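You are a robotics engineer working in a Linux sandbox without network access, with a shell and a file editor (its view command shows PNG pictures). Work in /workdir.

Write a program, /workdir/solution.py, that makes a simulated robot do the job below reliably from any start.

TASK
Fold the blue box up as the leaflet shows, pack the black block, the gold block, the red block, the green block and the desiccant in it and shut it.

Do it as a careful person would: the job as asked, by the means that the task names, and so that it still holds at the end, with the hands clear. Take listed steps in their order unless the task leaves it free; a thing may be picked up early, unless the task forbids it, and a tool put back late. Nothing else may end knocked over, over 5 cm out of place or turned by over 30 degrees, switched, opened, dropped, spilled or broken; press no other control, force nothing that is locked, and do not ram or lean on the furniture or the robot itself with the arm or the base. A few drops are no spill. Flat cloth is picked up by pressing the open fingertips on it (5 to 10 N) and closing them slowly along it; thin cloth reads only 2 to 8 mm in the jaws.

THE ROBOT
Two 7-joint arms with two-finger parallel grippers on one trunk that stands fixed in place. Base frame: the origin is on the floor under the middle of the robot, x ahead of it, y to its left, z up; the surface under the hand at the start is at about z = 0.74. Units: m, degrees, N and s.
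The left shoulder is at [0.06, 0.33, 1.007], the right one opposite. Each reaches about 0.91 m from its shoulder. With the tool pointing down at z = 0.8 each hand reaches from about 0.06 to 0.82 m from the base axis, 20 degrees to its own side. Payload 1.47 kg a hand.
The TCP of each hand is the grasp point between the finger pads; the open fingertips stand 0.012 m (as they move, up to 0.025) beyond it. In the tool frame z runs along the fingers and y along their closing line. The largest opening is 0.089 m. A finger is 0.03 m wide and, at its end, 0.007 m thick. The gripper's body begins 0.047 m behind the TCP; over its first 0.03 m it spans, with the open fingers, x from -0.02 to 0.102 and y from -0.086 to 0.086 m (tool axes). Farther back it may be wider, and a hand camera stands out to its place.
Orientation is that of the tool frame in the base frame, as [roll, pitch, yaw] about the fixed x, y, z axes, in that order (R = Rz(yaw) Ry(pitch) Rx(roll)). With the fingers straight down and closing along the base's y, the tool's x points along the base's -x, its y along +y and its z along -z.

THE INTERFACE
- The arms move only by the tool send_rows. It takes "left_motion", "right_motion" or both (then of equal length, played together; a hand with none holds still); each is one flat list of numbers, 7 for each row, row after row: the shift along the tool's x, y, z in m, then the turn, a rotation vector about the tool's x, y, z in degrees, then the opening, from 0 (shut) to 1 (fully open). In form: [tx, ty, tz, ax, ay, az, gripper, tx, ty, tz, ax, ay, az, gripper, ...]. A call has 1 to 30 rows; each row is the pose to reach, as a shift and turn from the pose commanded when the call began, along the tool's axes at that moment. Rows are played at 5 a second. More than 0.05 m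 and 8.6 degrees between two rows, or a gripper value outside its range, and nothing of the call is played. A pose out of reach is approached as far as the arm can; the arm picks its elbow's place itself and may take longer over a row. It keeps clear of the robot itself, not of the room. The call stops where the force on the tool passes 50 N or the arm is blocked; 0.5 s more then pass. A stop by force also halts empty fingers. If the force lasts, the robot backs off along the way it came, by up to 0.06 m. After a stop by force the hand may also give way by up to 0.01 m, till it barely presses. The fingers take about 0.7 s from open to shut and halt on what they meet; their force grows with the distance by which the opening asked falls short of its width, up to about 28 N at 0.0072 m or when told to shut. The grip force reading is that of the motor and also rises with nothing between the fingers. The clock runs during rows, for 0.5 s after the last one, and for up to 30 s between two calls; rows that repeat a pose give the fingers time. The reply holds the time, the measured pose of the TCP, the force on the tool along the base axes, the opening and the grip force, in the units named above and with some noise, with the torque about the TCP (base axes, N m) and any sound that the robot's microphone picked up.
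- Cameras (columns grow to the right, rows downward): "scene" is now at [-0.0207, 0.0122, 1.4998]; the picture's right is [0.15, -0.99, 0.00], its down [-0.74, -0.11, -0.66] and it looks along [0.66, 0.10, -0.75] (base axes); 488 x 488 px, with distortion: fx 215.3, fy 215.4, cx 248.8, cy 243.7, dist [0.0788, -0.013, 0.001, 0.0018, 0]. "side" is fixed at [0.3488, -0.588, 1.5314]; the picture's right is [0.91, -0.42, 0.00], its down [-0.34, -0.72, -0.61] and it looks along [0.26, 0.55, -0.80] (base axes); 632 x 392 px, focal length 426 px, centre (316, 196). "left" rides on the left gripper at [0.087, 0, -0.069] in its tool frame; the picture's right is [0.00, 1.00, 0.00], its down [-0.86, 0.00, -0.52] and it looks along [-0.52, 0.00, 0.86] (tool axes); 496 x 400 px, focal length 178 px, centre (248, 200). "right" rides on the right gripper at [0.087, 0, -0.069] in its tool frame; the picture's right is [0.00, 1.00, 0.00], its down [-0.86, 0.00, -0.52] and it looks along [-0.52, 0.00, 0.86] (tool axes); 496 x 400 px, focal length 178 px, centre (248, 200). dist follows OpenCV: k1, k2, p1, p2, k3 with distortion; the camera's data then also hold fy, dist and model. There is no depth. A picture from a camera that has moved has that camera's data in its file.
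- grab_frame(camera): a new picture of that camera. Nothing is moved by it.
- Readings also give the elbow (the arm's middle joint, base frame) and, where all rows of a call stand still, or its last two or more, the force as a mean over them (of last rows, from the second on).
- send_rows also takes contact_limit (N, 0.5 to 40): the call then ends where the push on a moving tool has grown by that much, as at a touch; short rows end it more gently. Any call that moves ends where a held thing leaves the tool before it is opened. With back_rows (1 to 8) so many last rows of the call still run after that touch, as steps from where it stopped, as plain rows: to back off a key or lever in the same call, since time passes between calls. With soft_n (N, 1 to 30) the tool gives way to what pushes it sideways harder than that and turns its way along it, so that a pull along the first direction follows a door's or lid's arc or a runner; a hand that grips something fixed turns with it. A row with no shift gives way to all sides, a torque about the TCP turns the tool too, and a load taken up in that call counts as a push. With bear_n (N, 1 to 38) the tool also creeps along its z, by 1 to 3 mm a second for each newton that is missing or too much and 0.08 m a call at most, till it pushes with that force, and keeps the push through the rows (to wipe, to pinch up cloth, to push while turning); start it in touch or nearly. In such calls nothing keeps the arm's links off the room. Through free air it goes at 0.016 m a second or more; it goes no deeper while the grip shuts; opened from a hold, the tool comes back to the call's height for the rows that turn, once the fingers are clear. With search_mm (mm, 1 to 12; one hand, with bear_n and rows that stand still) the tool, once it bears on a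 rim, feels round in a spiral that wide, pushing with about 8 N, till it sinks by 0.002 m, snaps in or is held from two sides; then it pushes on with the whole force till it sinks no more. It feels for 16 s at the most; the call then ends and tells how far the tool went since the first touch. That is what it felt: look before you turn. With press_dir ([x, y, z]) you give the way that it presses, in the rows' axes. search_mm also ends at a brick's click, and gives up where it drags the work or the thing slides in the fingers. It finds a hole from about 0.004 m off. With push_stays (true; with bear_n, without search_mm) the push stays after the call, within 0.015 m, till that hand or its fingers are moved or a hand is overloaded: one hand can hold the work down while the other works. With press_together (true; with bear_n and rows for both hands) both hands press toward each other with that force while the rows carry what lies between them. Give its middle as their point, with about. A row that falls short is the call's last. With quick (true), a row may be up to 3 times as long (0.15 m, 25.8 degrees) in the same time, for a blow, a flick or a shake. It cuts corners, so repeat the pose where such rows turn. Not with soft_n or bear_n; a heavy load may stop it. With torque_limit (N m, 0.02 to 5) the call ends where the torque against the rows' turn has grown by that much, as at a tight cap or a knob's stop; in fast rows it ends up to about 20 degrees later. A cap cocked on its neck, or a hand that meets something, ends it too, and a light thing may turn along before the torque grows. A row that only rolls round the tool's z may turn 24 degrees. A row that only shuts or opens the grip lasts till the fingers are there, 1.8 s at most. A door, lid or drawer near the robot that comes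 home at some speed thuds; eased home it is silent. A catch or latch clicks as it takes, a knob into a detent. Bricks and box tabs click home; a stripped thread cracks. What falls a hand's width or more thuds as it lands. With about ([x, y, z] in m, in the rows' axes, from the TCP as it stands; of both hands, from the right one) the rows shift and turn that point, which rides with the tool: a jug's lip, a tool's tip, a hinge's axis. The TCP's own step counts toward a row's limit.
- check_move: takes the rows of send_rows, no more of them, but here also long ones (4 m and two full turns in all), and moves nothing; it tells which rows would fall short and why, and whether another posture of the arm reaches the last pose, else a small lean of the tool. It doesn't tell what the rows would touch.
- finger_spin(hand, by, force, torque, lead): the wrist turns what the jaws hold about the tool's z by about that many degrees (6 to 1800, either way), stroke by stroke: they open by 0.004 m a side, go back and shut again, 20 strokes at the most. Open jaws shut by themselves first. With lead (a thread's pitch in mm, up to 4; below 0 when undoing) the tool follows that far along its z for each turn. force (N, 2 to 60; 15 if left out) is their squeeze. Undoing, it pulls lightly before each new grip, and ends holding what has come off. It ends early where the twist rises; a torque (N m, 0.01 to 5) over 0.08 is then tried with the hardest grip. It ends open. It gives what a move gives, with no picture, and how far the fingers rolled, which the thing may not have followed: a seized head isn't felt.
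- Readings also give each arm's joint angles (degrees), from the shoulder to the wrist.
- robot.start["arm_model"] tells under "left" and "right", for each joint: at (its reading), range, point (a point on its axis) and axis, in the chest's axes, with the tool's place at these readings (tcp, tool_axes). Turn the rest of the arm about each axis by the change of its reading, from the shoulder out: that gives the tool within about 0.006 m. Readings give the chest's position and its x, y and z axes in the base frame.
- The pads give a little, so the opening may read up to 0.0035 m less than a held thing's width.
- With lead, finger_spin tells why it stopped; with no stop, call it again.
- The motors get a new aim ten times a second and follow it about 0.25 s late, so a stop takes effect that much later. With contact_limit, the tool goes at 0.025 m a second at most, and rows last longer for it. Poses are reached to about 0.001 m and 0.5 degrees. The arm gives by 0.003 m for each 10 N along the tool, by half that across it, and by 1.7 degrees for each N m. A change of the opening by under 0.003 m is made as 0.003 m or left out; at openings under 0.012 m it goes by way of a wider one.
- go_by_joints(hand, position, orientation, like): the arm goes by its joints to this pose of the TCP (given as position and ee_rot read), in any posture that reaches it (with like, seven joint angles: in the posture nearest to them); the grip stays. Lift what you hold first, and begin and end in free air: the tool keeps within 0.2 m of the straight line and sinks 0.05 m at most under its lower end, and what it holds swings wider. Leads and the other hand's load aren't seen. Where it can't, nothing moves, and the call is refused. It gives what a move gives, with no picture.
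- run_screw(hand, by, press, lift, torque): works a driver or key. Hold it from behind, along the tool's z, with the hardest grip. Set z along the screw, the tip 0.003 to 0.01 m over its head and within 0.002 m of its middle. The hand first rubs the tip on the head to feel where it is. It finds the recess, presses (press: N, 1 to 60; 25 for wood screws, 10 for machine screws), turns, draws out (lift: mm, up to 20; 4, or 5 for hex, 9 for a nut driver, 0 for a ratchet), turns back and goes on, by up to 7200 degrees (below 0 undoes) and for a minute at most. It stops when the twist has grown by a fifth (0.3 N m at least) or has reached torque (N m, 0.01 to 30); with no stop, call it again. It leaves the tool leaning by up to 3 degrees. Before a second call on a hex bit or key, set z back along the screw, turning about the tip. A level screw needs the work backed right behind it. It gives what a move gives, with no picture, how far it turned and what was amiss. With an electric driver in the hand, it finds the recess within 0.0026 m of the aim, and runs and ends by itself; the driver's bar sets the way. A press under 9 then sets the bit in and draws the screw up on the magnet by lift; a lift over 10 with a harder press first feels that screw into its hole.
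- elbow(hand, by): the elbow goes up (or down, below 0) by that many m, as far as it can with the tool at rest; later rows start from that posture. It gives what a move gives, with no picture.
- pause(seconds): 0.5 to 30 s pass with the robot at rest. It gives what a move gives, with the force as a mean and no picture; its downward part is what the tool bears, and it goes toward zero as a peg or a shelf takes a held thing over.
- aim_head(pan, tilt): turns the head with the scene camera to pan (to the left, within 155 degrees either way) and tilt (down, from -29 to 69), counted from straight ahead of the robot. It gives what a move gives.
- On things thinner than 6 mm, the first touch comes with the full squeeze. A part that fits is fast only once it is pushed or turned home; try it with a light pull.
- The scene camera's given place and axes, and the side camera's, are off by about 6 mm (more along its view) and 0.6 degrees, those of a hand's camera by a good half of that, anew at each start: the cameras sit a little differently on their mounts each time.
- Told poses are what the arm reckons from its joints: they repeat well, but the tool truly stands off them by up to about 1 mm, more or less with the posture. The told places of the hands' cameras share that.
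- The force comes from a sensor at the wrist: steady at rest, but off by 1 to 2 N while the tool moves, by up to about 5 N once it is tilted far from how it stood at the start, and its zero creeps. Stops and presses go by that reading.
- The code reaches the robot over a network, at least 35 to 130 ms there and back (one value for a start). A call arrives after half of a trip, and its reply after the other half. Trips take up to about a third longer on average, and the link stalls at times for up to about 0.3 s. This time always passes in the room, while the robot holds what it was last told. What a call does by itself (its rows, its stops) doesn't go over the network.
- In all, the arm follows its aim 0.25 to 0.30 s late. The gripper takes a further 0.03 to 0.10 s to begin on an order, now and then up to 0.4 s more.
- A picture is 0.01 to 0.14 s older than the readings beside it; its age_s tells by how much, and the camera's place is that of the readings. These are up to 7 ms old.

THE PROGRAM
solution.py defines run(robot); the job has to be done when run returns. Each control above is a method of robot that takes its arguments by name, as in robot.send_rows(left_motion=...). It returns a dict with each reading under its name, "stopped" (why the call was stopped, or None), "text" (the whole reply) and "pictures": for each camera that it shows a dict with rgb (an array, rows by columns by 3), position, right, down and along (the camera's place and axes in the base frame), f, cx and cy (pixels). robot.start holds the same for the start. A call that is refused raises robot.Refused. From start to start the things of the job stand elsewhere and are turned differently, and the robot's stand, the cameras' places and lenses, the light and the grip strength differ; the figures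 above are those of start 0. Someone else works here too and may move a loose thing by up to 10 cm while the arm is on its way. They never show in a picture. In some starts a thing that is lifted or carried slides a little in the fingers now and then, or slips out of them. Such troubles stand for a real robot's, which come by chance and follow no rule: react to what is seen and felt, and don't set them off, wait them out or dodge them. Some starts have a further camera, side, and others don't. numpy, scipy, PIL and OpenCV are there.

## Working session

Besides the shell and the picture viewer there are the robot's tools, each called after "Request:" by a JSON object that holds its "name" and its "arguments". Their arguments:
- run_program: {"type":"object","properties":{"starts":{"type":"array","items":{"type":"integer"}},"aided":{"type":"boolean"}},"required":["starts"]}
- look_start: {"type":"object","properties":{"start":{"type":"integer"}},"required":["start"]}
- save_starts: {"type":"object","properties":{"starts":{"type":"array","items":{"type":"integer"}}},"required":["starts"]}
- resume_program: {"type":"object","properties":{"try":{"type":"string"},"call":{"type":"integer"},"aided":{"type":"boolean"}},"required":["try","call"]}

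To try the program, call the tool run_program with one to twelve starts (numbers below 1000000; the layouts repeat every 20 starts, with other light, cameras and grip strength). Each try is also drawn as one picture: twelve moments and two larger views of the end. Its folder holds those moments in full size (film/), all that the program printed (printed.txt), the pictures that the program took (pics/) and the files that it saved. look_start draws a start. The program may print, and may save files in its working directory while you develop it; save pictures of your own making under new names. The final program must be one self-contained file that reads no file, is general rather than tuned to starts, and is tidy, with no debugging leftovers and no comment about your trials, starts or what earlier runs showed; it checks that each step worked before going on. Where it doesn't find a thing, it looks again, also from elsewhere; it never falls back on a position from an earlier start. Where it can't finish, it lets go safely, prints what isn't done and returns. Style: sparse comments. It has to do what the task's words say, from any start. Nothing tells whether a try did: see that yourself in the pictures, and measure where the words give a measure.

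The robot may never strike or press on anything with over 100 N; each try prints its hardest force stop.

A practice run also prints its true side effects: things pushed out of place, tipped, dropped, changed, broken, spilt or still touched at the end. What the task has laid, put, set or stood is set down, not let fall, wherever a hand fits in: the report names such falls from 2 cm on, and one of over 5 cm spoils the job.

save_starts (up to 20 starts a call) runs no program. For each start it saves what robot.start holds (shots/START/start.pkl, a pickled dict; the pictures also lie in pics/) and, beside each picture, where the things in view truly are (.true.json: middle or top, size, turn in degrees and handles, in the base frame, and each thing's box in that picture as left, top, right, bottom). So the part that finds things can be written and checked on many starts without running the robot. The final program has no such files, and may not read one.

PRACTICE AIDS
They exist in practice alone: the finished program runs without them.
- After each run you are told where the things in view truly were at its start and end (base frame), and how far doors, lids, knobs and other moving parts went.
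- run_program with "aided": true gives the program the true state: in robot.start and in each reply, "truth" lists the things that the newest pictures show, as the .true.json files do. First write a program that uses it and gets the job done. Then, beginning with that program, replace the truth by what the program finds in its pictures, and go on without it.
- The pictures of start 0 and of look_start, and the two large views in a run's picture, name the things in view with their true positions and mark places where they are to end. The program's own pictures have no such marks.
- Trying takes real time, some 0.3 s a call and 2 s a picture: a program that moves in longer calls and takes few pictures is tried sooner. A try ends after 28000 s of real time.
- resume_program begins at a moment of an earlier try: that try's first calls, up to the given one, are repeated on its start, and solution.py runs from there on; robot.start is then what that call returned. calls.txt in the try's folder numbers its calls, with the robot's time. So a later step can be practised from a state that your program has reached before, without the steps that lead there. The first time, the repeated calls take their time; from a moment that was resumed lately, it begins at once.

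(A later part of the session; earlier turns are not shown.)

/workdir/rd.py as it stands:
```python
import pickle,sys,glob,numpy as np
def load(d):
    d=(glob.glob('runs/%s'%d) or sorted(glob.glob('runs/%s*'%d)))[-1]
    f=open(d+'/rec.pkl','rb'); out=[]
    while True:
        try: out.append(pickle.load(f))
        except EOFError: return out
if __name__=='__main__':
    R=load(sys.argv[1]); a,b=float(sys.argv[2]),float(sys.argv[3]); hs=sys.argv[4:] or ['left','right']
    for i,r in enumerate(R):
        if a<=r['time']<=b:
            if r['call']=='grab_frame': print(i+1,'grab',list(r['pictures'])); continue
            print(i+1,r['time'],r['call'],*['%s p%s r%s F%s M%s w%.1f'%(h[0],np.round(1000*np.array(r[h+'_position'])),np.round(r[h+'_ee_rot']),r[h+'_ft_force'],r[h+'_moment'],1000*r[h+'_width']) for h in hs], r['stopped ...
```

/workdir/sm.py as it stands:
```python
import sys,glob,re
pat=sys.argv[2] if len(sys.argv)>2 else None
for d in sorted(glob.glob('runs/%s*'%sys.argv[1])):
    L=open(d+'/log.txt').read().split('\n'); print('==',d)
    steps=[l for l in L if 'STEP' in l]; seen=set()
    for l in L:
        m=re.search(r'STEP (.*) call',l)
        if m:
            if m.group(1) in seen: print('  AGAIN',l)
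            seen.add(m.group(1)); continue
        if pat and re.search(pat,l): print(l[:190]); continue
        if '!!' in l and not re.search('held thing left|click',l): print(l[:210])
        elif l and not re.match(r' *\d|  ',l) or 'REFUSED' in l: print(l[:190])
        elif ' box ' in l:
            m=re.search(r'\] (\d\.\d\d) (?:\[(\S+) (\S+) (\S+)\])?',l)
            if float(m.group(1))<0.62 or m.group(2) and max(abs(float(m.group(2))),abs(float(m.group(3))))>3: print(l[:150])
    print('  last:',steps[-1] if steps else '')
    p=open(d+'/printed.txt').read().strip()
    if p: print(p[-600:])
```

Request:
{"name": "run_program", "arguments": {"starts": [1,16,5,17,36,3,7,12861], "aided": true}}

```text
start 1: the program ran to its end; ended at 1009 s after 619 calls; force stops 0; side effects: none; picture: runs/066_start1/film.png
truly, at the start (base frame, m): blue box middle [0.372, 0.158, 0.741], turned 178.0 degrees; black block middle [0.627, 0.39, 0.758], turned -79.0 degrees; blue box inside top [0.372, 0.156, 0.743], turned 178.0 degrees; gold block middle [0.587, 0.058, 0.758], turned -169.0 degrees; red block middle [0.538, 0.341, 0.758], turned -128.0 degrees; green block middle [0.584, -0.019, 0.758], turned -177.0 degrees; desiccant middle [0.578, -0.096, 0.754], turned -42.0 degrees; blue box inner wall middle [0.378, 0.324, 0.741], turned to 0.0 degrees (shut 90.0, open 0.0); blue box left lid wing middle [0.46, -0.066, 0.741], turned to 0.0 degrees (shut 90.0, open 0.0); folded orange shirt middle [0.425, 0.638, 0.769], turned -89.0 degrees; blue box wall top middle [0.377, 0.297, 0.741], turned to -0.0 degrees (shut 90.0, open 0.0); blue box left front ear middle [0.482, 0.266, 0.741], turned to -0.0 degrees (shut 90.0, open 0.0);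 blue box lid middle [0.365, -0.06, 0.741], turned to 0.0 degrees (shut 90.0, open 0.0); blue box front wall middle [0.376, 0.269, 0.741], turned to -0.0 degrees (shut 90.0, open 0.0); folded orange shirt middle [0.432, 0.641, 0.749], turned -91.0 degrees; blue box left back ear middle [0.474, 0.043, 0.741], turned to 0.0 degrees (shut 90.0, open 0.0)
truly, at the end (base frame, m): blue box middle [0.398, 0.103, 0.741], turned -180.0 degrees; black block middle [0.44, 0.132, 0.761], turned -180.0 degrees; blue box inside top [0.398, 0.101, 0.743], turned -180.0 degrees; gold block middle [0.44, 0.063, 0.761], turned 180.0 degrees; red block middle [0.393, 0.133, 0.761], turned -90.0 degrees; green block middle [0.396, 0.063, 0.761], turned -90.0 degrees; desiccant middle [0.349, 0.099, 0.757], turned -42.0 degrees; blue box wall top middle [0.398, 0.187, 0.79], turned to 93.6 degrees (shut 90.0, open 0.0); blue box front wall middle [0.398, 0.19, 0.766], turned to 89.4 degrees (shut 90.0, open 0.0); blue box lid flap middle [0.398, 0.18, 0.767], turned to 89.6 degrees (shut 90.0, open 0.0); blue box inner wall middle [0.398, 0.183, 0.766], turned to 85.6 degrees (shut 90.0, open 0.0); blue box left front ear middle [0.451, 0.187, 0.766], turned to 89.6 degrees (shut 90.0, open 0.0); blue box right front ear middle [0.346, 0.186, 0.766], turned to 89.6 degrees (shut 90.0, open 0.0); blue box lid middle [0.398, 0.099, 0.789], turned to 90.8 degrees (shut 90.0, open 0.0); blue box back wall middle [0.399, 0.017, 0.766], turned to 90.5 degrees (shut 90.0, open 0.0); blue box right back ear middle [0.344, 0.021, 0.766], turned to 92.5 degrees (shut 90.0, open 0.0)
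truly, parts that move: blue box inner wall turns from 90 (shut) to 0 (open) degrees: 0 at the start, -10.7 to 108.5 on the way, 85.6 at the end; blue box left lid wing turns from 90 (shut) to 0 (open) degrees: 0 at the start, 0 to 94.6 on the way, 87.8 at the end; blue box wall top turns from 90 (shut) to 0 (open) degrees: -0 at the start, -0 to 97.4 on the way, 93.6 at the end; blue box left front ear turns from 90 (shut) to 0 (open) degrees: -0 at the start, -45.1 to 141.6 on the way, 89.6 at the end; blue box lid turns from 90 (shut) to 0 (open) degrees: 0 at the start, -0.2 to 90.8 on the way, 90.8 at the end; blue box front wall turns from 90 (shut) to 0 (open) degrees: -0 at the start, -0.1 to 90.7 on the way, 89.4 at the end; blue box left back ear turns from 90 (shut) to 0 (open) degrees: 0 at the start, -45.1 to 163.2 on the way, 91.6 at the end; blue box lid flap turns from 90 (shut) to 0 (open) degrees: 0 at the start, -4.3 to 148.6 on the way, 89.6 at the end

start 16: the program ran to its end; ended at 941 s after 615 calls; force stops 0; side effects: none; picture: runs/066_start16/film.png
truly, at the start (base frame, m): blue box middle [0.417, 0.09, 0.741], turned 170.0 degrees; black block middle [0.786, 0.303, 0.758], turned -126.0 degrees; blue box inside top [0.417, 0.089, 0.743], turned 170.0 degrees; gold block middle [0.619, 0.245, 0.758], turned 72.0 degrees; red block middle [0.644, 0.173, 0.758], turned 107.0 degrees; green block middle [0.628, -0.026, 0.758], turned -62.0 degrees; desiccant middle [0.558, -0.171, 0.754], turned -13.0 degrees; blue box left lid wing middle [0.472, -0.144, 0.741], turned to 0.0 degrees (shut 90.0, open 0.0); blue box lid middle [0.378, -0.123, 0.741], turned to 0.0 degrees (shut 90.0, open 0.0); blue box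 left back ear middle [0.502, -0.038, 0.741], turned to 0.0 degrees (shut 90.0, open 0.0); blue box back wall middle [0.397, -0.019, 0.741], turned to -0.0 degrees (shut 90.0, open 0.0); blue box lid flap middle [0.36, -0.223, 0.741], turned to 0.0 degrees (shut 90.0, open 0.0); blue box wall top middle [0.442, 0.227, 0.741], turned to -0.0 degrees (shut 90.0, open 0.0); blue box front wall middle [0.437, 0.2, 0.741], turned to -0.0 degrees (shut 90.0, open 0.0); blue box inner wall middle [0.447, 0.254, 0.741], turned to 0.0 degrees (shut 90.0, open 0.0); blue box right front ear middle [0.333, 0.22, 0.741], turned to -0.0 degrees (shut 90.0, open 0.0)
truly, at the end (base frame, m): blue box middle [0.41, 0.119, 0.741], turned 180.0 degrees; black block middle [0.45, 0.148, 0.761], turned -90.0 degrees; blue box inside top [0.41, 0.117, 0.743], turned 180.0 degrees; gold block middle [0.453, 0.079, 0.761], turned 90.0 degrees; red block middle [0.404, 0.148, 0.761], turned 90.0 degrees; green block middle [0.407, 0.079, 0.761], turned -180.0 degrees; blue box wall top middle [0.41, 0.202, 0.79], turned to 93.5 degrees (shut 90.0, open 0.0); blue box front wall middle [0.41, 0.206, 0.766], turned to 89.4 degrees (shut 90.0, open 0.0); blue box inner wall middle [0.41, 0.199, 0.766], turned to 85.6 degrees (shut 90.0, open 0.0); blue box lid flap middle [0.41, 0.195, 0.766], turned to 89.3 degrees (shut 90.0, open 0.0); blue box left front ear middle [0.462, 0.202, 0.766], turned to 89.6 degrees (shut 90.0, open 0.0); blue box right front ear middle [0.357, 0.202, 0.766], turned to 89.6 degrees (shut 90.0, open 0.0); blue box lid middle [0.41, 0.114, 0.788], turned to 91.0 degrees (shut 90.0, open 0.0); blue box back wall middle [0.41, 0.032, 0.766], turned to 90.5 degrees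 (shut 90.0, open 0.0); blue box right back ear middle [0.355, 0.037, 0.766], turned to 91.9 degrees (shut 90.0, open 0.0); blue box left back ear middle [0.464, 0.036, 0.766], turned to 91.5 degrees (shut 90.0, open 0.0)
truly, parts that move: blue box left lid wing turns from 90 (shut) to 0 (open) degrees: 0 at the start, -0.1 to 93 on the way, 87.8 at the end; blue box lid turns from 90 (shut) to 0 (open) degrees: 0 at the start, -0.2 to 91 on the way, 91 at the end; blue box left back ear turns from 90 (shut) to 0 (open) degrees: 0 at the start, -39.7 to 163.1 on the way, 91.5 at the end; blue box back wall turns from 90 (shut) to 0 (open) degrees: -0 at the start, -0 to 90.5 on the way, 90.5 at the end; blue box lid flap turns from 90 (shut) to 0 (open) degrees: 0 at the start, -5.2 to 152.3 on the way, 89.3 at the end; blue box wall top turns from 90 (shut) to 0 (open) degrees: -0 at the start, -0 to 97.7 on the way, 93.5 at the end; blue box front wall turns from 90 (shut) to 0 (open) degrees: -0 at the start, -0.1 to 90.7 on the way, 89.4 at the end; blue box inner wall turns from 90 (shut) to 0 (open) degrees: 0 at the start, -10.7 to 108.3 on the way, 85.6 at the end

start 5: the program ran to its end; ended at 975 s after 601 calls; force stops 0; side effects: none; picture: runs/066_start5/film.png
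truly, at the start (base frame, m): blue box middle [0.476, 0.2, 0.741], turned 166.0 degrees; black block middle [0.64, 0.052, 0.758], turned 158.0 degrees; blue box inside top [0.476, 0.199, 0.743], turned 166.0 degrees; gold block middle [0.628, 0.136, 0.758], turned -95.0 degrees; red block middle [0.659, 0.326, 0.758], turned 67.0 degrees; green block middle [0.644, -0.015, 0.758], turned -90.0 degrees; desiccant middle [0.615, -0.115, 0.754], turned 23.0 degrees; blue box right side middle [0.373, 0.225, 0.741], turned to 0.0 degrees (shut 90.0, open 0.0); blue box right front ear middle [0.399, 0.334, 0.741], turned to -0.0 degrees (shut 90.0, open 0.0); blue box front wall middle [0.502, 0.308, 0.741], turned to -0.0 degrees (shut 90.0, open 0.0); blue air plug middle [0.527, -0.506, 0.747], turned 90.0 degrees; green air line middle [0.406, -0.42, 0.743]; blue box right back ear middle [0.347, 0.117, 0.741], turned to 0.0 degrees (shut 90.0, open 0.0); blue box wall top middle [0.509, 0.336, 0.741], turned to -0.0 degrees (shut 90.0, open 0.0); green air plug middle [0.527, -0.444, 0.747], turned 90.0 degrees; blue box inner wall middle [0.515, 0.362, 0.741], turned to 0.0 degrees (shut 90.0, open 0.0)
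truly, at the end (base frame, m): blue box middle [0.429, 0.139, 0.741], turned 180.0 degrees; black block middle [0.47, 0.166, 0.761], turned 90.0 degrees; blue box inside top [0.429, 0.137, 0.743], turned 180.0 degrees; gold block middle [0.47, 0.098, 0.761], turned -90.0 degrees; red block middle [0.425, 0.168, 0.761], turned 90.0 degrees; green block middle [0.427, 0.099, 0.761], turned 180.0 degrees; desiccant middle [0.381, 0.134, 0.757], turned 23.0 degrees; blue box wall top middle [0.43, 0.222, 0.79], turned to 93.6 degrees (shut 90.0, open 0.0); blue box front wall middle [0.43, 0.225, 0.766], turned to 89.4 degrees (shut 90.0, open 0.0); blue box inner wall middle [0.43, 0.218, 0.766], turned to 85.6 degrees (shut 90.0, open 0.0); blue box lid flap middle [0.43, 0.215, 0.764], turned to 88.7 degrees (shut 90.0, open 0.0); blue box left front ear middle [0.482, 0.222, 0.766], turned to 89.6 degrees (shut 90.0, open 0.0); blue box right front ear middle [0.378, 0.222, 0.766], turned to 89.6 degrees (shut 90.0, open 0.0); blue box lid middle [0.429, 0.134, 0.787], turned to 91.6 degrees (shut 90.0, open 0.0); blue box back wall middle [0.429, 0.052, 0.766], turned to 90.6 degrees (shut 90.0, open 0.0); blue box left back ear middle [0.483, 0.056, 0.766], turned to 92.3 degrees (shut 90.0, open 0.0)
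truly, parts that move: blue box right side turns from 90 (shut) to 0 (open) degrees: 0 at the start, -0.1 to 149.2 on the way, 89.8 at the end; blue box right front ear turns from 90 (shut) to 0 (open) degrees: -0 at the start, -38.1 to 142.8 on the way, 89.6 at the end; blue box front wall turns from 90 (shut) to 0 (open) degrees: -0 at the start, -0.1 to 90.6 on the way, 89.4 at the end; blue box right back ear turns from 90 (shut) to 0 (open) degrees: 0 at the start, -38.1 to 164.3 on the way, 93.8 at the end; blue box wall top turns from 90 (shut) to 0 (open) degrees: -0 at the start, -0 to 97.5 on the way, 93.6 at the end; blue box inner wall turns from 90 (shut) to 0 (open) degrees: 0 at the start, -10.4 to 108.7 on the way, 85.6 at the end; blue box left front ear turns from 90 (shut) to 0 (open) degrees: -0 at the start, -41.2 to 140.2 on the way, 89.6 at the end; blue box left side turns from 90 (shut) to 0 (open) degrees: 0 at the start, 0 to 150.1 on the way, 89.8 at the end

start 17: the program ran to its end; ended at 529 s after 358 calls; force stops 0; side effects: none; picture: runs/066_start17/film.png
truly, at the start (base frame, m): blue box middle [0.594, 0.075, 0.741], turned 164.0 degrees; black block middle [0.801, 0.211, 0.758], turned -161.0 degrees; blue box inside top [0.593, 0.073, 0.743], turned 164.0 degrees; gold block middle [0.792, 0.107, 0.758], turned -112.0 degrees; red block middle [0.793, 0.009, 0.758], turned 72.0 degrees; green block middle [0.789, -0.062, 0.758], turned -73.0 degrees; desiccant middle [0.779, -0.177, 0.754], turned 34.0 degrees; blue box right lid wing middle [0.44, -0.11, 0.741], turned to 0.0 degrees (shut 90.0, open 0.0); blue box lid flap middle [0.504, -0.231, 0.741], turned to 0.0 degrees (shut 90.0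, open 0.0); blue box lid middle [0.533, -0.134, 0.741], turned to 0.0 degrees (shut 90.0, open 0.0); blue box right front ear middle [0.523, 0.213, 0.741], turned to -0.0 degrees (shut 90.0, open 0.0); blue box right side middle [0.492, 0.105, 0.741], turned to 0.0 degrees (shut 90.0, open 0.0); blue box right back ear middle [0.461, -0.002, 0.741], turned to 0.0 degrees (shut 90.0, open 0.0); blue box left lid wing middle [0.624, -0.163, 0.741], turned to 0.0 degrees (shut 90.0, open 0.0); blue box back wall middle [0.562, -0.032, 0.741], turned to -0.0 degrees (shut 90.0, open 0.0); blue box front wall middle [0.625, 0.182, 0.741], turned to -0.0 degrees (shut 90.0, open 0.0)
truly, at the end (base frame, m): blue box middle [0.527, -0.076, 0.741], turned -179.0 degrees; black block middle [0.801, 0.211, 0.758], turned -161.0 degrees; blue box inside top [0.527, -0.077, 0.743], turned -179.0 degrees; gold block middle [0.792, 0.107, 0.758], turned -112.0 degrees; red block middle [0.793, 0.009, 0.758], turned 72.0 degrees; green block middle [0.789, -0.062, 0.758], turned -73.0 degrees; desiccant middle [0.779, -0.177, 0.754], turned 34.0 degrees; blue box inner wall middle [0.526, 0.02, 0.8], turned to 40.2 degrees (shut 90.0, open 0.0); blue box wall top middle [0.526, 0.041, 0.783], turned to 55.0 degrees (shut 90.0, open 0.0); blue box front wall middle [0.526, 0.027, 0.761], turned to 50.8 degrees (shut 90.0, open 0.0); blue box left front ear middle [0.579, 0.01, 0.767], turned to 86.0 degrees (shut 90.0, open 0.0); blue box right back ear middle [0.472, -0.16, 0.768], turned to 88.4 degrees (shut 90.0, open 0.0); blue box left back ear middle [0.582, -0.157, 0.767], turned to 93.2 degrees (shut 90.0, open 0.0); blue box right front ear middle [0.472, 0.01, 0.768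], turned to 84.4 degrees (shut 90.0, open 0.0); blue box lid middle [0.529, -0.293, 0.742], turned to -0.1 degrees (shut 90.0, open 0.0); blue box back wall middle [0.528, -0.187, 0.742], turned to 0.0 degrees (shut 90.0, open 0.0)
truly, parts that move: blue box right lid wing turns from 90 (shut) to 0 (open) degrees: 0 at the start, 0 to 0 on the way, 0 at the end; blue box lid flap turns from 90 (shut) to 0 (open) degrees: 0 at the start, 0 to 0 on the way, 0 at the end; blue box lid turns from 90 (shut) to 0 (open) degrees: 0 at the start, -0.1 to 0 on the way, -0.1 at the end; blue box right front ear turns from 90 (shut) to 0 (open) degrees: -0 at the start, -29.8 to 142.6 on the way, 84.4 at the end; blue box right side turns from 90 (shut) to 0 (open) degrees: 0 at the start, -0.1 to 147.2 on the way, 86.5 at the end; blue box right back ear turns from 90 (shut) to 0 (open) degrees: 0 at the start, -29.7 to 161.1 on the way, 88.4 at the end; blue box left lid wing turns from 90 (shut) to 0 (open) degrees: 0 at the start, 0 to 0 on the way, 0 at the end; blue box back wall turns from 90 (shut) to 0 (open) degrees: -0 at the start, -0 to 0.3 on the way, 0 at the end

start 36: the program ran to its end; ended at 1002 s after 620 calls; force stops 0; side effects: none; picture: runs/066_start36/film.png
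truly, at the start (base frame, m): blue box middle [0.417, 0.09, 0.741], turned 170.0 degrees; black block middle [0.786, 0.304, 0.758], turned -126.0 degrees; blue box inside top [0.417, 0.089, 0.743], turned 170.0 degrees; gold block middle [0.619, 0.245, 0.758], turned 72.0 degrees; red block middle [0.644, 0.173, 0.758], turned 107.0 degrees; green block middle [0.628, -0.026, 0.758], turned -62.0 degrees; desiccant middle [0.558, -0.171, 0.754], turned -13.0 degrees; blue box left lid wing middle [0.472, -0.144, 0.741], turned to 0.0 degrees (shut 90.0, open 0.0); blue box left back ear middle [0.502, -0.037, 0.741], turned to 0.0 degrees (shut 90.0, open 0.0); blue box lid middle [0.378, -0.123, 0.741], turned to 0.0 degrees (shut 90.0, open 0.0); blue box back wall middle [0.397, -0.019, 0.741], turned to -0.0 degrees (shut 90.0, open 0.0); blue box lid flap middle [0.36, -0.223, 0.741], turned to 0.0 degrees (shut 90.0, open 0.0); blue box right lid wing middle [0.283, -0.109, 0.741], turned to 0.0 degrees (shut 90.0, open 0.0); blue box left side middle [0.522, 0.071, 0.741], turned to 0.0 degrees (shut 90.0, open 0.0); blue box right back ear middle [0.293, 0.0, 0.741], turned to 0.0 degrees (shut 90.0, open 0.0); blue box right side middle [0.313, 0.109, 0.741], turned to 0.0 degrees (shut 90.0, open 0.0)
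truly, at the end (base frame, m): blue box middle [0.413, 0.13, 0.741], turned 179.0 degrees; black block middle [0.454, 0.159, 0.761], turned -91.0 degrees; blue box inside top [0.413, 0.129, 0.743], turned 179.0 degrees; gold block middle [0.455, 0.091, 0.761], turned 89.0 degrees; red block middle [0.408, 0.16, 0.761], turned 89.0 degrees; green block middle [0.41, 0.091, 0.761], turned 179.0 degrees; desiccant middle [0.366, 0.128, 0.757], turned -12.0 degrees; blue box wall top middle [0.414, 0.214, 0.79], turned to 93.6 degrees (shut 90.0, open 0.0); blue box front wall middle [0.414, 0.217, 0.766], turned to 89.4 degrees (shut 90.0, open 0.0); blue box lid flap middle [0.414, 0.207, 0.768], turned to 90.0 degrees (shut 90.0, open 0.0); blue box inner wall middle [0.414, 0.21, 0.766], turned to 85.5 degrees (shut 90.0, open 0.0); blue box left front ear middle [0.467, 0.213, 0.766], turned to 89.6 degrees (shut 90.0, open 0.0); blue box right front ear middle [0.362, 0.214, 0.766], turned to 89.6 degrees (shut 90.0, open 0.0); blue box lid middle [0.413, 0.126, 0.789], turned to 90.3 degrees (shut 90.0, open 0.0); blue box back wall middle [0.412, 0.044, 0.766], turned to 90.6 degrees (shut 90.0, open 0.0); blue box right back ear middle [0.358, 0.049, 0.766], turned to 92.8 degrees (shut 90.0, open 0.0)
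truly, parts that move: blue box left lid wing turns from 90 (shut) to 0 (open) degrees: 0 at the start, -0.4 to 92.3 on the way, 87.8 at the end; blue box left back ear turns from 90 (shut) to 0 (open) degrees: 0 at the start, -47.7 to 163.1 on the way, 92.6 at the end; blue box lid turns from 90 (shut) to 0 (open) degrees: 0 at the start, -0.2 to 90.3 on the way, 90.3 at the end; blue box back wall turns from 90 (shut) to 0 (open) degrees: -0 at the start, -0.1 to 90.6 on the way, 90.6 at the end; blue box lid flap turns from 90 (shut) to 0 (open) degrees: 0 at the start, -4.7 to 150.7 on the way, 90 at the end; blue box right lid wing turns from 90 (shut) to 0 (open) degrees: 0 at the start, 0 to 100.8 on the way, 87.8 at the end; blue box left side turns from 90 (shut) to 0 (open) degrees: 0 at the start, 0 to 151.9 on the way, 89.8 at the end; blue box right back ear turns from 90 (shut) to 0 (open) degrees: 0 at the start, -40.4 to 162.9 on the way, 92.8 at the end

start 3: the program ran to its end; ended at 964 s after 619 calls; force stops 0; side effects: none; picture: runs/066_start3/film.png
truly, at the start (base frame, m): blue box middle [0.41, 0.049, 0.741], turned 157.0 degrees; black block middle [0.599, 0.31, 0.758], turned -54.0 degrees; blue box inside top [0.41, 0.047, 0.743], turned 157.0 degrees; gold block middle [0.586, 0.229, 0.758], turned 139.0 degrees; red block middle [0.638, -0.222, 0.758], turned 139.0 degrees; green block middle [0.593, -0.06, 0.758], turned -89.0 degrees; desiccant middle [0.583, 0.004, 0.754], turned -74.0 degrees; blue box left lid wing middle [0.412, -0.192, 0.741], turned to 0.0 degrees (shut 90.0, open 0.0); blue box left back ear middle [0.464, -0.095, 0.741], turned to 0.0 degrees (shut 90.0, open 0.0); blue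 box lid middle [0.325, -0.151, 0.741], turned to 0.0 degrees (shut 90.0, open 0.0); blue box back wall middle [0.367, -0.054, 0.741], turned to -0.0 degrees (shut 90.0, open 0.0); blue box left side middle [0.508, 0.007, 0.741], turned to 0.0 degrees (shut 90.0, open 0.0); blue box lid flap middle [0.285, -0.244, 0.741], turned to 0.0 degrees (shut 90.0, open 0.0); blue box right lid wing middle [0.235, -0.116, 0.741], turned to 0.0 degrees (shut 90.0, open 0.0); blue box right front ear middle [0.357, 0.194, 0.741], turned to -0.0 degrees (shut 90.0, open 0.0); blue box right back ear middle [0.269, -0.012, 0.741], turned to 0.0 degrees (shut 90.0, open 0.0)
truly, at the end (base frame, m): blue box middle [0.377, 0.049, 0.741], turned 177.0 degrees; black block middle [0.42, 0.076, 0.761], turned -93.0 degrees; blue box inside top [0.377, 0.047, 0.743], turned 177.0 degrees; gold block middle [0.417, 0.008, 0.761], turned 178.0 degrees; red block middle [0.376, 0.079, 0.761], turned 86.0 degrees; green block middle [0.375, 0.01, 0.761], turned 178.0 degrees; desiccant middle [0.321, 0.052, 0.757], turned -70.0 degrees; blue box wall top middle [0.38, 0.133, 0.79], turned to 91.1 degrees (shut 90.0, open 0.0); blue box front wall middle [0.38, 0.136, 0.766], turned to 89.4 degrees (shut 90.0, open 0.0); blue box inner wall middle [0.38, 0.129, 0.766], turned to 88.1 degrees (shut 90.0, open 0.0); blue box lid flap middle [0.38, 0.126, 0.767], turned to 89.6 degrees (shut 90.0, open 0.0); blue box left front ear middle [0.433, 0.13, 0.766], turned to 89.6 degrees (shut 90.0, open 0.0); blue box right front ear middle [0.328, 0.135, 0.766], turned to 89.6 degrees (shut 90.0, open 0.0); blue box lid middle [0.376, 0.045, 0.789], turned to 90.7 degrees (shut 90.0, open 0.0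); blue box back wall middle [0.373, -0.037, 0.766], turned to 90.5 degrees (shut 90.0, open 0.0); blue box left back ear middle [0.427, -0.036, 0.766], turned to 91.5 degrees (shut 90.0, open 0.0)
truly, parts that move: blue box left lid wing turns from 90 (shut) to 0 (open) degrees: 0 at the start, 0 to 94.1 on the way, 87.8 at the end; blue box left back ear turns from 90 (shut) to 0 (open) degrees: 0 at the start, -41.9 to 162.4 on the way, 91.5 at the end; blue box lid turns from 90 (shut) to 0 (open) degrees: 0 at the start, -0.3 to 90.7 on the way, 90.7 at the end; blue box back wall turns from 90 (shut) to 0 (open) degrees: -0 at the start, -0.1 to 90.5 on the way, 90.5 at the end; blue box left side turns from 90 (shut) to 0 (open) degrees: 0 at the start, 0 to 150.3 on the way, 89.3 at the end; blue box lid flap turns from 90 (shut) to 0 (open) degrees: 0 at the start, -4.4 to 151.1 on the way, 89.6 at the end; blue box right lid wing turns from 90 (shut) to 0 (open) degrees: 0 at the start, 0 to 97.4 on the way, 87.8 at the end; blue box right front ear turns from 90 (shut) to 0 (open) degrees: -0 at the start, -30.2 to 146.1 on the way, 89.6 at the end

start 7: the program ran to its end; ended at 872 s after 570 calls; force stops 0; side effects: none; picture: runs/066_start7/film.png
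truly, at the start (base frame, m): blue box middle [0.43, -0.003, 0.741], turned 159.0 degrees; black block middle [0.58, 0.226, 0.758], turned -164.0 degrees; blue box inside top [0.43, -0.005, 0.743], turned 159.0 degrees; gold block middle [0.632, 0.047, 0.758], turned -86.0 degrees; red block middle [0.635, 0.152, 0.758], turned 140.0 degrees; green block middle [0.645, -0.073, 0.758], turned -29.0 degrees; desiccant middle [0.599, -0.242, 0.754], turned 32.0 degrees; blue box left back ear middle [0.491, -0.144, 0.741], turned to 0.0 degrees (shut 90.0, open 0.0); blue box left lid wing middle [0.443, -0.243, 0.741], turned to 0.0 degrees (shut 90.0, open 0.0); blue box back wall middle [0.391, -0.107, 0.741], turned to -0.0 degrees (shut 90.0, open 0.0); blue box lid middle [0.354, -0.206, 0.741], turned to 0.0 degrees (shut 90.0, open 0.0); blue box left side middle [0.53, -0.04, 0.741], turned to 0.0 degrees (shut 90.0, open 0.0); blue box right lid wing middle [0.263, -0.176, 0.741], turned to 0.0 degrees (shut 90.0, open 0.0); blue box lid flap middle [0.318, -0.301, 0.741], turned to 0.0 degrees (shut 90.0, open 0.0); blue box right front ear middle [0.37, 0.14, 0.741], turned to -0.0 degrees (shut 90.0, open 0.0); blue box right back ear middle [0.292, -0.069, 0.741], turned to 0.0 degrees (shut 90.0, open 0.0)
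truly, at the end (base frame, m): blue box middle [0.422, -0.008, 0.741], turned -179.0 degrees; black block middle [0.463, 0.023, 0.761], turned -179.0 degrees; blue box inside top [0.422, -0.01, 0.743], turned -179.0 degrees; gold block middle [0.465, -0.045, 0.761], turned -89.0 degrees; red block middle [0.417, 0.022, 0.761], turned -179.0 degrees; green block middle [0.42, -0.047, 0.761], turned -89.0 degrees; blue box wall top middle [0.42, 0.076, 0.79], turned to 92.4 degrees (shut 90.0, open 0.0); blue box front wall middle [0.42, 0.079, 0.766], turned to 89.4 degrees (shut 90.0, open 0.0); blue box inner wall middle [0.42, 0.072, 0.766], turned to 86.7 degrees (shut 90.0, open 0.0); blue box lid flap middle [0.42, 0.068, 0.765], turned to 89.2 degrees (shut 90.0, open 0.0); blue box left front ear middle [0.473, 0.076, 0.766], turned to 89.6 degrees (shut 90.0, open 0.0); blue box right front ear middle [0.368, 0.075, 0.766], turned to 89.6 degrees (shut 90.0, open 0.0); blue box lid middle [0.422, -0.012, 0.788], turned to 91.4 degrees (shut 90.0, open 0.0); blue box back wall middle [0.423, -0.094, 0.766], turned to 90.6 degrees (shut 90.0, open 0.0); blue box left back ear middle [0.477, -0.089, 0.766], turned to 92.8 degrees (shut 90.0, open 0.0); blue box right back ear middle [0.369, -0.091, 0.766], turned to 91.8 degrees (shut 90.0, open 0.0)
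truly, parts that move: blue box left back ear turns from 90 (shut) to 0 (open) degrees: 0 at the start, -41.9 to 165.5 on the way, 92.8 at the end; blue box left lid wing turns from 90 (shut) to 0 (open) degrees: 0 at the start, 0 to 94.8 on the way, 87.8 at the end; blue box back wall turns from 90 (shut) to 0 (open) degrees: -0 at the start, -0 to 90.6 on the way, 90.6 at the end; blue box lid turns from 90 (shut) to 0 (open) degrees: 0 at the start, -0.3 to 91.4 on the way, 91.4 at the end; blue box left side turns from 90 (shut) to 0 (open) degrees: 0 at the start, 0 to 150.3 on the way, 89.5 at the end; blue box right lid wing turns from 90 (shut) to 0 (open) degrees: 0 at the start, -0.3 to 94.2 on the way, 87.8 at the end; blue box lid flap turns from 90 (shut) to 0 (open) degrees: 0 at the start, -5.8 to 153.9 on the way, 89.2 at the end; blue box right front ear turns from 90 (shut) to 0 (open) degrees: -0 at the start, -26.6 to 138.2 on the way, 89.6 at the end

start 12861: the program ran to its end; ended at 1020 s after 613 calls; force stops 1, the hardest at 50 N; side effects: none; picture: runs/066_start12861/film.png
truly, at the start (base frame, m): blue box middle [0.372, 0.157, 0.741], turned 178.0 degrees; black block middle [0.628, 0.39, 0.758], turned -79.0 degrees; blue box inside top [0.372, 0.156, 0.743], turned 178.0 degrees; gold block middle [0.587, 0.058, 0.758], turned -169.0 degrees; red block middle [0.538, 0.341, 0.758], turned -128.0 degrees; green block middle [0.584, -0.02, 0.758], turned -177.0 degrees; desiccant middle [0.578, -0.097, 0.754], turned -42.0 degrees; blue box lid middle [0.365, -0.06, 0.741], turned to 0.0 degrees (shut 90.0, open 0.0); blue box inner wall middle [0.378, 0.324, 0.741], turned to 0.0 degrees (shut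 90.0, open 0.0); blue box wall top middle [0.377, 0.296, 0.741], turned to -0.0 degrees (shut 90.0, open 0.0); blue box left lid wing middle [0.46, -0.066, 0.741], turned to 0.0 degrees (shut 90.0, open 0.0); blue box back wall middle [0.368, 0.046, 0.741], turned to -0.0 degrees (shut 90.0, open 0.0); blue box left front ear middle [0.482, 0.266, 0.741], turned to -0.0 degrees (shut 90.0, open 0.0); blue box front wall middle [0.376, 0.269, 0.741], turned to -0.0 degrees (shut 90.0, open 0.0); blue box left back ear middle [0.474, 0.043, 0.741], turned to 0.0 degrees (shut 90.0, open 0.0); blue box right lid wing middle [0.268, -0.06, 0.741], turned to 0.0 degrees (shut 90.0, open 0.0)
truly, at the end (base frame, m): blue box middle [0.39, 0.104, 0.741], turned -179.0 degrees; black block middle [0.432, 0.135, 0.761], turned -89.0 degrees; blue box inside top [0.39, 0.102, 0.743], turned -179.0 degrees; gold block middle [0.433, 0.065, 0.761], turned -179.0 degrees; red block middle [0.385, 0.134, 0.761], turned -89.0 degrees; green block middle [0.389, 0.065, 0.761], turned -89.0 degrees; desiccant middle [0.341, 0.1, 0.757], turned -42.0 degrees; blue box wall top middle [0.389, 0.187, 0.79], turned to 93.5 degrees (shut 90.0, open 0.0); blue box front wall middle [0.389, 0.19, 0.766], turned to 89.4 degrees (shut 90.0, open 0.0); blue box inner wall middle [0.389, 0.183, 0.766], turned to 85.7 degrees (shut 90.0, open 0.0); blue box lid flap middle [0.389, 0.18, 0.767], turned to 89.6 degrees (shut 90.0, open 0.0); blue box left front ear middle [0.442, 0.188, 0.766], turned to 89.6 degrees (shut 90.0, open 0.0); blue box right front ear middle [0.337, 0.186, 0.766], turned to 89.6 degrees (shut 90.0, open 0.0); blue box lid middle [0.39, 0.099, 0.789], turned to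 90.8 degrees (shut 90.0, open 0.0); blue box back wall middle [0.392, 0.017, 0.766], turned to 90.6 degrees (shut 90.0, open 0.0); blue box left back ear middle [0.446, 0.022, 0.766], turned to 92.7 degrees (shut 90.0, open 0.0)
truly, parts that move: blue box lid turns from 90 (shut) to 0 (open) degrees: 0 at the start, -0.3 to 90.8 on the way, 90.8 at the end; blue box inner wall turns from 90 (shut) to 0 (open) degrees: 0 at the start, -9.3 to 108.7 on the way, 85.7 at the end; blue box wall top turns from 90 (shut) to 0 (open) degrees: -0 at the start, -0 to 97.3 on the way, 93.5 at the end; blue box left lid wing turns from 90 (shut) to 0 (open) degrees: 0 at the start, -0.1 to 92 on the way, 87.8 at the end; blue box back wall turns from 90 (shut) to 0 (open) degrees: -0 at the start, -0 to 90.6 on the way, 90.6 at the end; blue box left front ear turns from 90 (shut) to 0 (open) degrees: -0 at the start, -43.3 to 140.1 on the way, 89.6 at the end; blue box front wall turns from 90 (shut) to 0 (open) degrees: -0 at the start, -0.1 to 90.6 on the way, 89.4 at the end; blue box left back ear turns from 90 (shut) to 0 (open) degrees: 0 at the start, -43.2 to 166.2 on the way, 92.7 at the end
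```

```bash
cd /workdir; python3 sm.py 066 "FAULT|roll165|  up l|  grip l.*FW|pinch" | cut -c1-170
```

```text
== runs/066_start1
   !! 3.4 ['left hand out of reach, approached as far as the arm can: row 10 (row 10: joint 7 at its end (1 is at the shoulder); short by 0.007 m and 7.0 degrees)']
365.1   grip l[-0.0 135 31] F[0.5 3.7 1.6] w3 FW=0 WT=83 IW=7
371.9   up l[0.3 83 80] F[-2.6 5.1 13.4] w3 FW=91 WT=10 IW=-10
CUTS {'lid135', 'roll210'}
386.6   roll165 l[0.6 73 56] F[1.0 0.8 2.5] w46 FW=82 WT=71 IW=8
FAULT cut roll210
rolling the front wall: cut
  AGAIN 397.1 STEP rolling the front wall call 250 real 763 cpu 11
428.9   grip l[0.8 120 67] F[1.4 -1.0 0.2] w3 FW=46 WT=43 IW=0
435.6   up l[1.1 87 81] F[-7.9 3.7 18.9] w3 FW=87 WT=15 IW=-11
450.6   roll165 l[0.6 73 56] F[1.3 0.5 2.0] w46 FW=82 WT=73 IW=6
462.3   pinch l[0.2 84 7.8] F[0.9 -0.1 2.4] w9 FW=90 WT=72 IW=108
570.6  box [397 108 1.0] 0.51 [-0.4 2.7 1.0] lid=15/ FBE=97/93 NBE=92/93
FAULT cut lid135
turning the lid over: cut
  AGAIN 920.0 STEP turning the lid over call 574 real 1830 cpu 34
The box is folded, packed and shut.
  last: 962.0 STEP shutting the lid call 594 real 1939 cpu 42
== runs/066_start12861
   !! 45.4 ['stopped in row 2 (right hand): the force on the tool passed its limit at 50 N (the readings are from after the stop); the commanded pose is now the measured 
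folding the near side: stopped in row 2 (right hand): the force on the tool passed its limit at 50 N (the readings are from after the stop); the commanded pose is now the
  AGAIN  50.7 STEP folding the near side call 33 real 104 cpu 5
418.5   grip l[0.5 133 30] F[-2.1 0.0 1.4] w3 FW=1 WT=78 IW=11
426.9   up l[0.3 81 78] F[-5.1 3.6 10.7] w3 FW=89 WT=11 IW=-9
CUTS {'pinch', 'lid110'}
446.2   roll165 l[0.9 73 56] F[0.8 0.3 2.5] w46 FW=82 WT=69 IW=9
458.3   pinch l[-0.2 81 8.4] F[-2.9 -3.9 5.8] w9 FW=90 WT=72 IW=109
FAULT cut pinch
rolling the front wall: cut
  AGAIN 470.6 STEP rolling the front wall call 275 real 978 cpu 12
591.4  box [388 103 0.6] 0.55 [-2.5 -1.6 -0.4] FBE=99/95
FAULT cut lid110
turning the lid over: cut
  AGAIN 933.0 STEP turning the lid over call 568 real 1979 cpu 34
The box is folded, packed and shut.
  last: 971.8 STEP shutting the lid call 586 real 2094 cpu 38
== runs/066_start16
352.7   grip l[0.8 135 33] F[-2.5 3.1 7.7] w3 FW=-0 WT=82 IW=8
359.3   up l[0.9 82 82] F[-6.4 3.9 18.3] w3 FW=91 WT=11 IW=-11
CUTS {'lid135', 'roll165'}
373.2   roll165 l[0.2 73 56] F[0.4 0.3 3.3] w46 FW=80 WT=72 IW=8
FAULT cut roll165
rolling the front wall: cut
  AGAIN 378.1 STEP rolling the front wall call 250 real 740 cpu 11
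405.2   grip l[-0.3 121 65] F[1.3 -2.7 -0.2] w3 FW=48 WT=38 IW=3
411.8   up l[0.1 86 78] F[-5.8 3.6 9.8] w3 FW=90 WT=9 IW=-8
425.0   roll165 l[-0.1 73 56] F[0.3 0.3 3.1] w46 FW=83 WT=70 IW=9
433.9   pinch l[-0.1 84 7.7] F[1.0 2.2 3.5] w9 FW=90 WT=72 IW=108
778.5  box [411 115 -0.4] 0.70 [2.0 -3.6 -0.4] flap=86/ FBE=96/92 NBE=96/92
FAULT cut lid135
turning the lid over: cut
  AGAIN 858.5 STEP turning the lid over call 570 real 1696 cpu 34
The box is folded, packed and shut.
  last: 893.8 STEP shutting the lid call 588 real 1793 cpu 38
== runs/066_start17
 44.0  box [595 77 -15.7] 0.67 [3.3 -0.0 0.3]
340.2   grip l[0.7 135 33] F[-1.6 2.6 5.5] w3 FW=-0 WT=82 IW=8
346.8   up l[0.4 83 82] F[-4.4 5.2 13.4] w3 FW=91 WT=11 IW=-10
CUTS {'roll210', 'lid110'}
360.9   roll165 l[0.7 73 57] F[0.3 0.0 2.8] w47 FW=82 WT=70 IW=8
FAULT cut roll210
rolling the front wall: cut
  AGAIN 369.9 STEP rolling the front wall call 249 real 736 cpu 10
395.3  box [541 -78 0.1] 0.52 [2.2 0.5 0.1] FW=68/48 WT=26/49 IW=85/3
407.4  box [541 -78 0.4] 0.38 [1.2 1.0 0.4] WT=26/49 IW=85/3
416.2   grip l[0.5 109 78] F[-3.8 3.5 4.9] w5 FW=48 WT=53 IW=1
423.1   up l[-0.1 89 79] F[-3.8 5.6 10.0] w8 FW=58 WT=63 IW=-1
436.5   roll165 l[-0.1 73 57] F[-2.5 1.5 6.4] w48 FW=69 WT=84 IW=5
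446.4   pinch l[3.5 78 14.2] F[2.8 -4.9 7.1] w46 FW=90 WT=93 IW=65
rolling the front wall: the inner wall doesn't lie against the front wall
  AGAIN 463.6 STEP rolling the front wall call 303 real 908 cpu 14
489.7   grip l[0.2 118 69] F[-0.3 -0.1 -0.2] w0 FW=52 WT=55 IW=40
rolling the front wall: the front wall isn't in the fingers
  AGAIN 494.7 STEP rolling the front wall call 329 real 963 cpu 16
521.5   grip l[-0.0 118 70] F[-0.5 0.2 -0.2] w0 FW=51 WT=55 IW=40
rolling the front wall: the front wall isn't in the fingers
Gave up: rolling the front wall didn't work. Not done: folding the tray, folding the lid, packing, shutting the box
  last: 494.7 STEP rolling the front wall call 329 real 963 cpu 16
== runs/066_start3
346.3   grip l[-0.4 135 31] F[-1.6 3.7 5.8] w3 FW=-0 WT=83 IW=7
352.9   up l[0.0 83 81] F[-5.6 5.1 15.2] w3 FW=91 WT=10 IW=-10
CUTS {'pinch', 'lid156'}
366.7   roll165 l[0.7 73 55] F[-0.1 0.4 2.8] w47 FW=80 WT=73 IW=9
377.3   pinch l[-0.2 83 6.6] F[-2.7 0.2 2.5] w9 FW=90 WT=71 IW=109
FAULT cut pinch
rolling the front wall: cut
  AGAIN 384.2 STEP rolling the front wall call 256 real 803 cpu 11
509.3  box [396 57 -0.5] 0.57 [-2.7 -2.4 -0.5]
FAULT cut lid156
turning the lid over: cut
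850.7  box [379 53 -14.9] 0.60 [-0.7 -0.5 -0.9] BW=63/ lid=5/27 FW=42/53 NW=42/56
  AGAIN 850.7 STEP turning the lid over call 559 real 1780 cpu 37
896.5  box [377 46 -2.8] 0.51 [-0.2 -3.2 0.2] BW=50/43 lid=17/25 FBE=96/92 FW=50/53 NW=50/56
The box is folded, packed and shut.
  last: 919.3 STEP shutting the lid call 592 real 1965 cpu 42
== runs/066_start36
372.3   grip l[1.0 135 31] F[0.6 3.4 1.3] w3 FW=0 WT=84 IW=6
379.1   up l[1.2 83 79] F[-2.9 4.6 13.9] w3 FW=91 WT=11 IW=-10
CUTS {'lid110', 'roll165'}
393.6   roll165 l[0.3 73 56] F[-0.3 0.5 2.6] w46 FW=82 WT=72 IW=8
FAULT cut roll165
rolling the front wall: cut
  AGAIN 398.8 STEP rolling the front wall call 254 real 809 cpu 11
429.7   grip l[-1.0 120 64] F[0.6 -3.9 0.1] w3 FW=49 WT=37 IW=3
436.5   up l[-0.9 87 76] F[-5.5 3.1 7.9] w3 FW=89 WT=9 IW=-7
450.5   roll165 l[0.8 73 56] F[0.2 0.2 2.3] w47 FW=83 WT=71 IW=9
461.7   pinch l[-0.2 84 7.1] F[-0.2 0.4 2.1] w9 FW=90 WT=72 IW=108
566.6  box [414 133 -0.8] 0.38 [0.6 1.2 0.2]
612.9  box [412 130 -0.6] 0.58 [0.1 -2.4 0.4]
662.5  box [413 130 -1.0] 0.58 [-0.2 -1.0 0.0]
891.1  box [416 128 -1.5] 0.63 [3.3 -1.6 -0.5]
FAULT cut lid110
turning the lid over: cut
  AGAIN 909.6 STEP turning the lid over call 575 real 1905 cpu 35
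924.6  box [416 130 -1.2] 0.45 [3.0 -0.4 -0.2] NW=42/57
The box is folded, packed and shut.
  last: 949.0 STEP shutting the lid call 593 real 2024 cpu 43
== runs/066_start5
   !! 9.5 ['right hand out of reach, approached as far as the arm can: row 11 (row 11: joint 7 at its end (1 is at the shoulder); short by 0.017 m and 8.0 degrees)']
360.4   grip l[0.9 135 33] F[-2.4 3.0 6.9] w3 FW=-0 WT=84 IW=7
367.1   up l[0.7 83 81] F[-7.6 3.4 17.6] w3 FW=91 WT=12 IW=-10
CUTS {'lid70', 'roll165'}
381.8   roll165 l[0.8 73 56] F[-0.5 0.6 2.9] w47 FW=80 WT=74 IW=8
FAULT cut roll165
rolling the front wall: cut
  AGAIN 387.1 STEP rolling the front wall call 245 real 756 cpu 10
416.7   grip l[-0.1 120 66] F[-0.7 -2.5 -0.2] w3 FW=48 WT=40 IW=2
423.4   up l[0.4 87 79] F[-9.1 3.5 13.7] w3 FW=87 WT=12 IW=-8
439.1   roll165 l[0.1 73 56] F[-0.3 0.2 3.3] w46 FW=80 WT=74 IW=8
450.8   pinch l[0.0 84 7.3] F[0.8 -1.1 2.6] w9 FW=90 WT=71 IW=109
549.4  box [428 137 -0.9] 0.73 [-0.1 -3.1 0.1] flap=7/-1
596.1  box [428 136 -0.6] 0.82 [-1.0 -3.5 -0.6] flap=2/-1
FAULT cut lid70
turning the lid over: cut
  AGAIN 889.9 STEP turning the lid over call 558 real 1735 cpu 34
944.2  box [430 135 -0.2] 0.80 [0.8 -4.3 -0.2] BW=95/ lid=59/64
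The box is folded, packed and shut.
  last: 929.7 STEP shutting the lid call 576 real 1840 cpu 38
== runs/066_start7
333.2   grip l[0.6 134 31] F[0.1 2.5 3.2] w3 FW=-0 WT=82 IW=9
339.8   up l[0.6 81 80] F[-3.8 4.3 14.4] w3 FW=91 WT=10 IW=-10
CUTS {'pinch', 'lid156'}
353.8   roll165 l[0.5 73 57] F[-0.5 0.1 3.3] w46 FW=81 WT=71 IW=9
364.5   pinch l[-0.4 82 6.3] F[0.3 -4.7 0.5] w10 FW=90 WT=72 IW=109
FAULT cut pinch
rolling the front wall: cut
  AGAIN 371.7 STEP rolling the front wall call 246 real 793 cpu 11
FAULT cut lid156
turning the lid over: cut
The box is folded, packed and shut.
  last: 822.5 STEP shutting the lid call 543 real 1749 cpu 37
```

```bash
cd /workdir && sed -n 1,22p runs/066_start12861/log.txt | cut -c1-200; python3 rd.py 066_start12861 30 51 right | cut -c1-220; sed -n '/FAULT cut/,+12p' runs/066_start17/log.txt | cut -c1-170; awk '$1>540 && $1<670' runs/066_start36/log.txt | cut -c1-150
```

```text
  6.0 unwind left [72 -45 -55] [-3.1 6.2 -0.1 101 -0.2 73 -93]
 10.6 unwind right [37 -7.6 4.6] [-2.7 6.3 -0.6 99 -0.1 74 -93]
 24.6 survey 0.91 [0.3 -1.7 -1.6 -0.0 -0.1 0.1] [-1.8 -4.3 -2.0 0.2 0.2 0.1]
    black 0.53 [625 390] [-2.8 -0.1 -7.8]
    gold  0.93 [587 59] [0.3 0.9 1.6]
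    red b 0.98 [538 342] [-0.1 0.9 1.0]
    green 1.00 [586 -19.3] [1.8 0.7 -0.4]
    desic 0.96 [578 -95] [-0.0 2.0 0.0]
 24.6 STEP folding the near side call 16 real 53 cpu 4
 32.6 unwind left [-17.8 -26 25] [-3.9 10.0 0.7 111 -0.3 59 -2.8]
 36.5  box [372 157 -1.8] 0.87 [0.4 0.4 0.2]
   !! 45.4 ['stopped in row 2 (right hand): the force on the tool passed its limit at 50 N (the readings are from after the stop); the commanded pose is now the measured one']
folding the near side: stopped in row 2 (right hand): the force on the tool passed its limit at 50 N (the readings are from after the stop); the commanded pose is now the measured one
 50.7  box [371 157 -1.9] 0.93 [0.1 0.3 0.1]
 50.7 STEP folding the near side call 33 real 104 cpu 5
 55.7 unwind left [22 -28 -11.5] [-7.7 9.9 4.6 111 -1.0 59 -93]
 58.7  box [371 158 -1.7] 0.82 [0.1 0.7 0.3]
 72.6  box [371 159 -1.8] 0.82 [-0.1 0.7 0.2]
 80.5   floor -0.0 [-0.8 2.9]
 89.8   lift [45 -0.1] [22 14.7] -0:22 5:13 13:14 22:14 27:14
102.3   lift [44 0.2] [19.5 7.7] 7:20 15:15 24:15 33:13 44:15 54:10
107.7   over l[-30 -0.9 27] F[-5.9 2.8 12.7] w32 FS=0 NS=145
18 31.3 send_rows r p[386. -20. 914.] r[-180.    0.   -0.] F[0.1, -0.4, -0.1] M[0.07, 0.01, 0.0] w0.0 
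19 32.6 go_by_joints r p[386. -20. 914.] r[-180.    0.   -0.] F[0.3, -0.3, -0.3] M[0.05, 0.05, 0.01] w0.0 
20 36.5 send_rows r p[404. 124. 890.] r[-151.    5.   -1.] F[-0.1, 0.1, -0.1] M[0.0, -0.03, 0.0] w0.0 
21 grab ['left']
22 grab ['right']
23 38.0 send_rows r p[404. 125. 826.] r[-150.    5.   -0.] F[0.0, -0.1, 0.0] M[0.03, -0.01, 0.0] w0.0 
24 40.9 send_rows r p[404. 124. 776.] r[-150.    5.   -1.] F[-0.2, -0.1, 0.2] M[0.02, -0.02, -0.01] w0.0 
25 42.1 send_rows r p[404. 124. 767.] r[-150.    5.   -1.] F[0.2, 0.2, 1.7] M[0.01, 0.02, 0.01] w0.0 
26 43.2 send_rows r p[404. 125. 766.] r[-150.    5.   -1.] F[1.3, -2.8, 8.3] M[0.02, -0.16, -0.03] w0.0 
27 44.3 send_rows r p[401. 122. 765.] r[-150.    4.   -0.] F[3.6, 3.6, 11.3] M[0.2, -0.19, 0.05] w0.0 
28 45.4 send_rows r p[401. 125. 766.] r[-150.    4.   -1.] F[-0.2, 0.0, 2.3] M[0.04, -0.05, -0.02] w0.0 stopped in row 2 (right hand): the force on the tool passed its limit at 50 N (the readings are from after the stop)
29 47.1 send_rows r p[405.  94. 817.] r[-150.    4.   -1.] F[-0.5, 0.3, -0.4] M[0.01, -0.06, -0.02] w0.0 
30 48.1 send_rows r p[406.  94. 890.] r[-150.    4.   -1.] F[0.0, 0.1, -0.6] M[0.04, 0.0, 0.02] w0.0 
31 50.7 send_rows r p[368. -23. 933.] r[-180.    0.   -2.] F[0.3, -0.2, -0.3] M[0.06, 0.05, -0.01] w0.0 
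32 grab ['left']
33 grab ['right']
FAULT cut roll210
rolling the front wall: cut
369.9  box [539 -90 -1.7] 0.77 [1.0 -0.5 0.3] FW=59/48 WT=30/49 FS=89/ FFE=85/86 NS=87/ NFE=85/84
369.9 STEP rolling the front wall call 249 real 736 cpu 10
369.9 room [539 -90 -1.7] 9.8 [540 -80 0.0] 3.7 edge 420.0
376.0  box [538 -91 -1.4] 0.70 [0.1 -0.9 0.6] FW=56/48 WT=30/49 NBE=96/92
384.1   slid r[-80 -22 21] F[-0.3 -0.5 0.0] w3
389.5  box [540 -80 -0.0] 0.86 [1.0 -0.9 -0.0] FW=68/48 WT=25/49 IW=84/3
395.3  box [541 -78 0.1] 0.52 [2.2 0.5 0.1] FW=68/48 WT=26/49 IW=85/3
407.4  box [541 -78 0.4] 0.38 [1.2 1.0 0.4] WT=26/49 IW=85/3
416.2   grip l[0.5 109 78] F[-3.8 3.5 4.9] w5 FW=48 WT=53 IW=1
423.1   up l[-0.1 89 79] F[-3.8 5.6 10.0] w8 FW=58 WT=63 IW=-1
436.5   roll165 l[-0.1 73 57] F[-2.5 1.5 6.4] w48 FW=69 WT=84 IW=5
550.0  box [413 131 -1.1] 0.79 [0.5 -1.8 -0.1] BW=39/ lid=10/13 flap=6/-1
550.0 STEP bending the far wing call 353 real 1115 cpu 17
556.0  box [414 132 -1.3] 0.71 [1.9 -0.8 -0.3] flap=1/-1
566.6  box [414 133 -0.8] 0.38 [0.6 1.2 0.2]
575.0   grip r[108 -209 116] F[0.2 -2.7 1.0] w3 FW=-0
583.1   up r[82 -186 138] F[1.1 -2.1 0.2] w3 flap=-1 FW=79
596.1  box [413 132 -1.0] 0.74 [0.5 0.0 -0.0] FW=39/40
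596.1 STEP bending the near wing call 381 real 1207 cpu 20
602.2  box [412 131 -0.9] 0.70 [0.3 -1.0 0.1] flap=-2/-1
612.9  box [412 130 -0.6] 0.58 [0.1 -2.4 0.4]
621.5   grip r[-109 -208 117] F[-2.1 -3.0 2.8] w3 NW=0
629.7   up r[-83 -186 138] F[-0.0 0.6 -0.2] w3 flap=-1 NW=80
642.7  box [413 131 -0.8] 0.81 [0.6 -0.2 0.2] BW=33/ NW=38/40
642.7 STEP bending the flap call 409 real 1297 cpu 23
650.1 unwind right [-34 -12.8 68] [-1.6 8.9 -1.9 109 0.3 62 37]
652.8  box [414 130 -1.2] 0.81 [2.0 -0.8 -0.2] flap=-3/-1 NW=42/40
662.5  box [413 130 -1.0] 0.58 [-0.2 -1.0 0.0]
```

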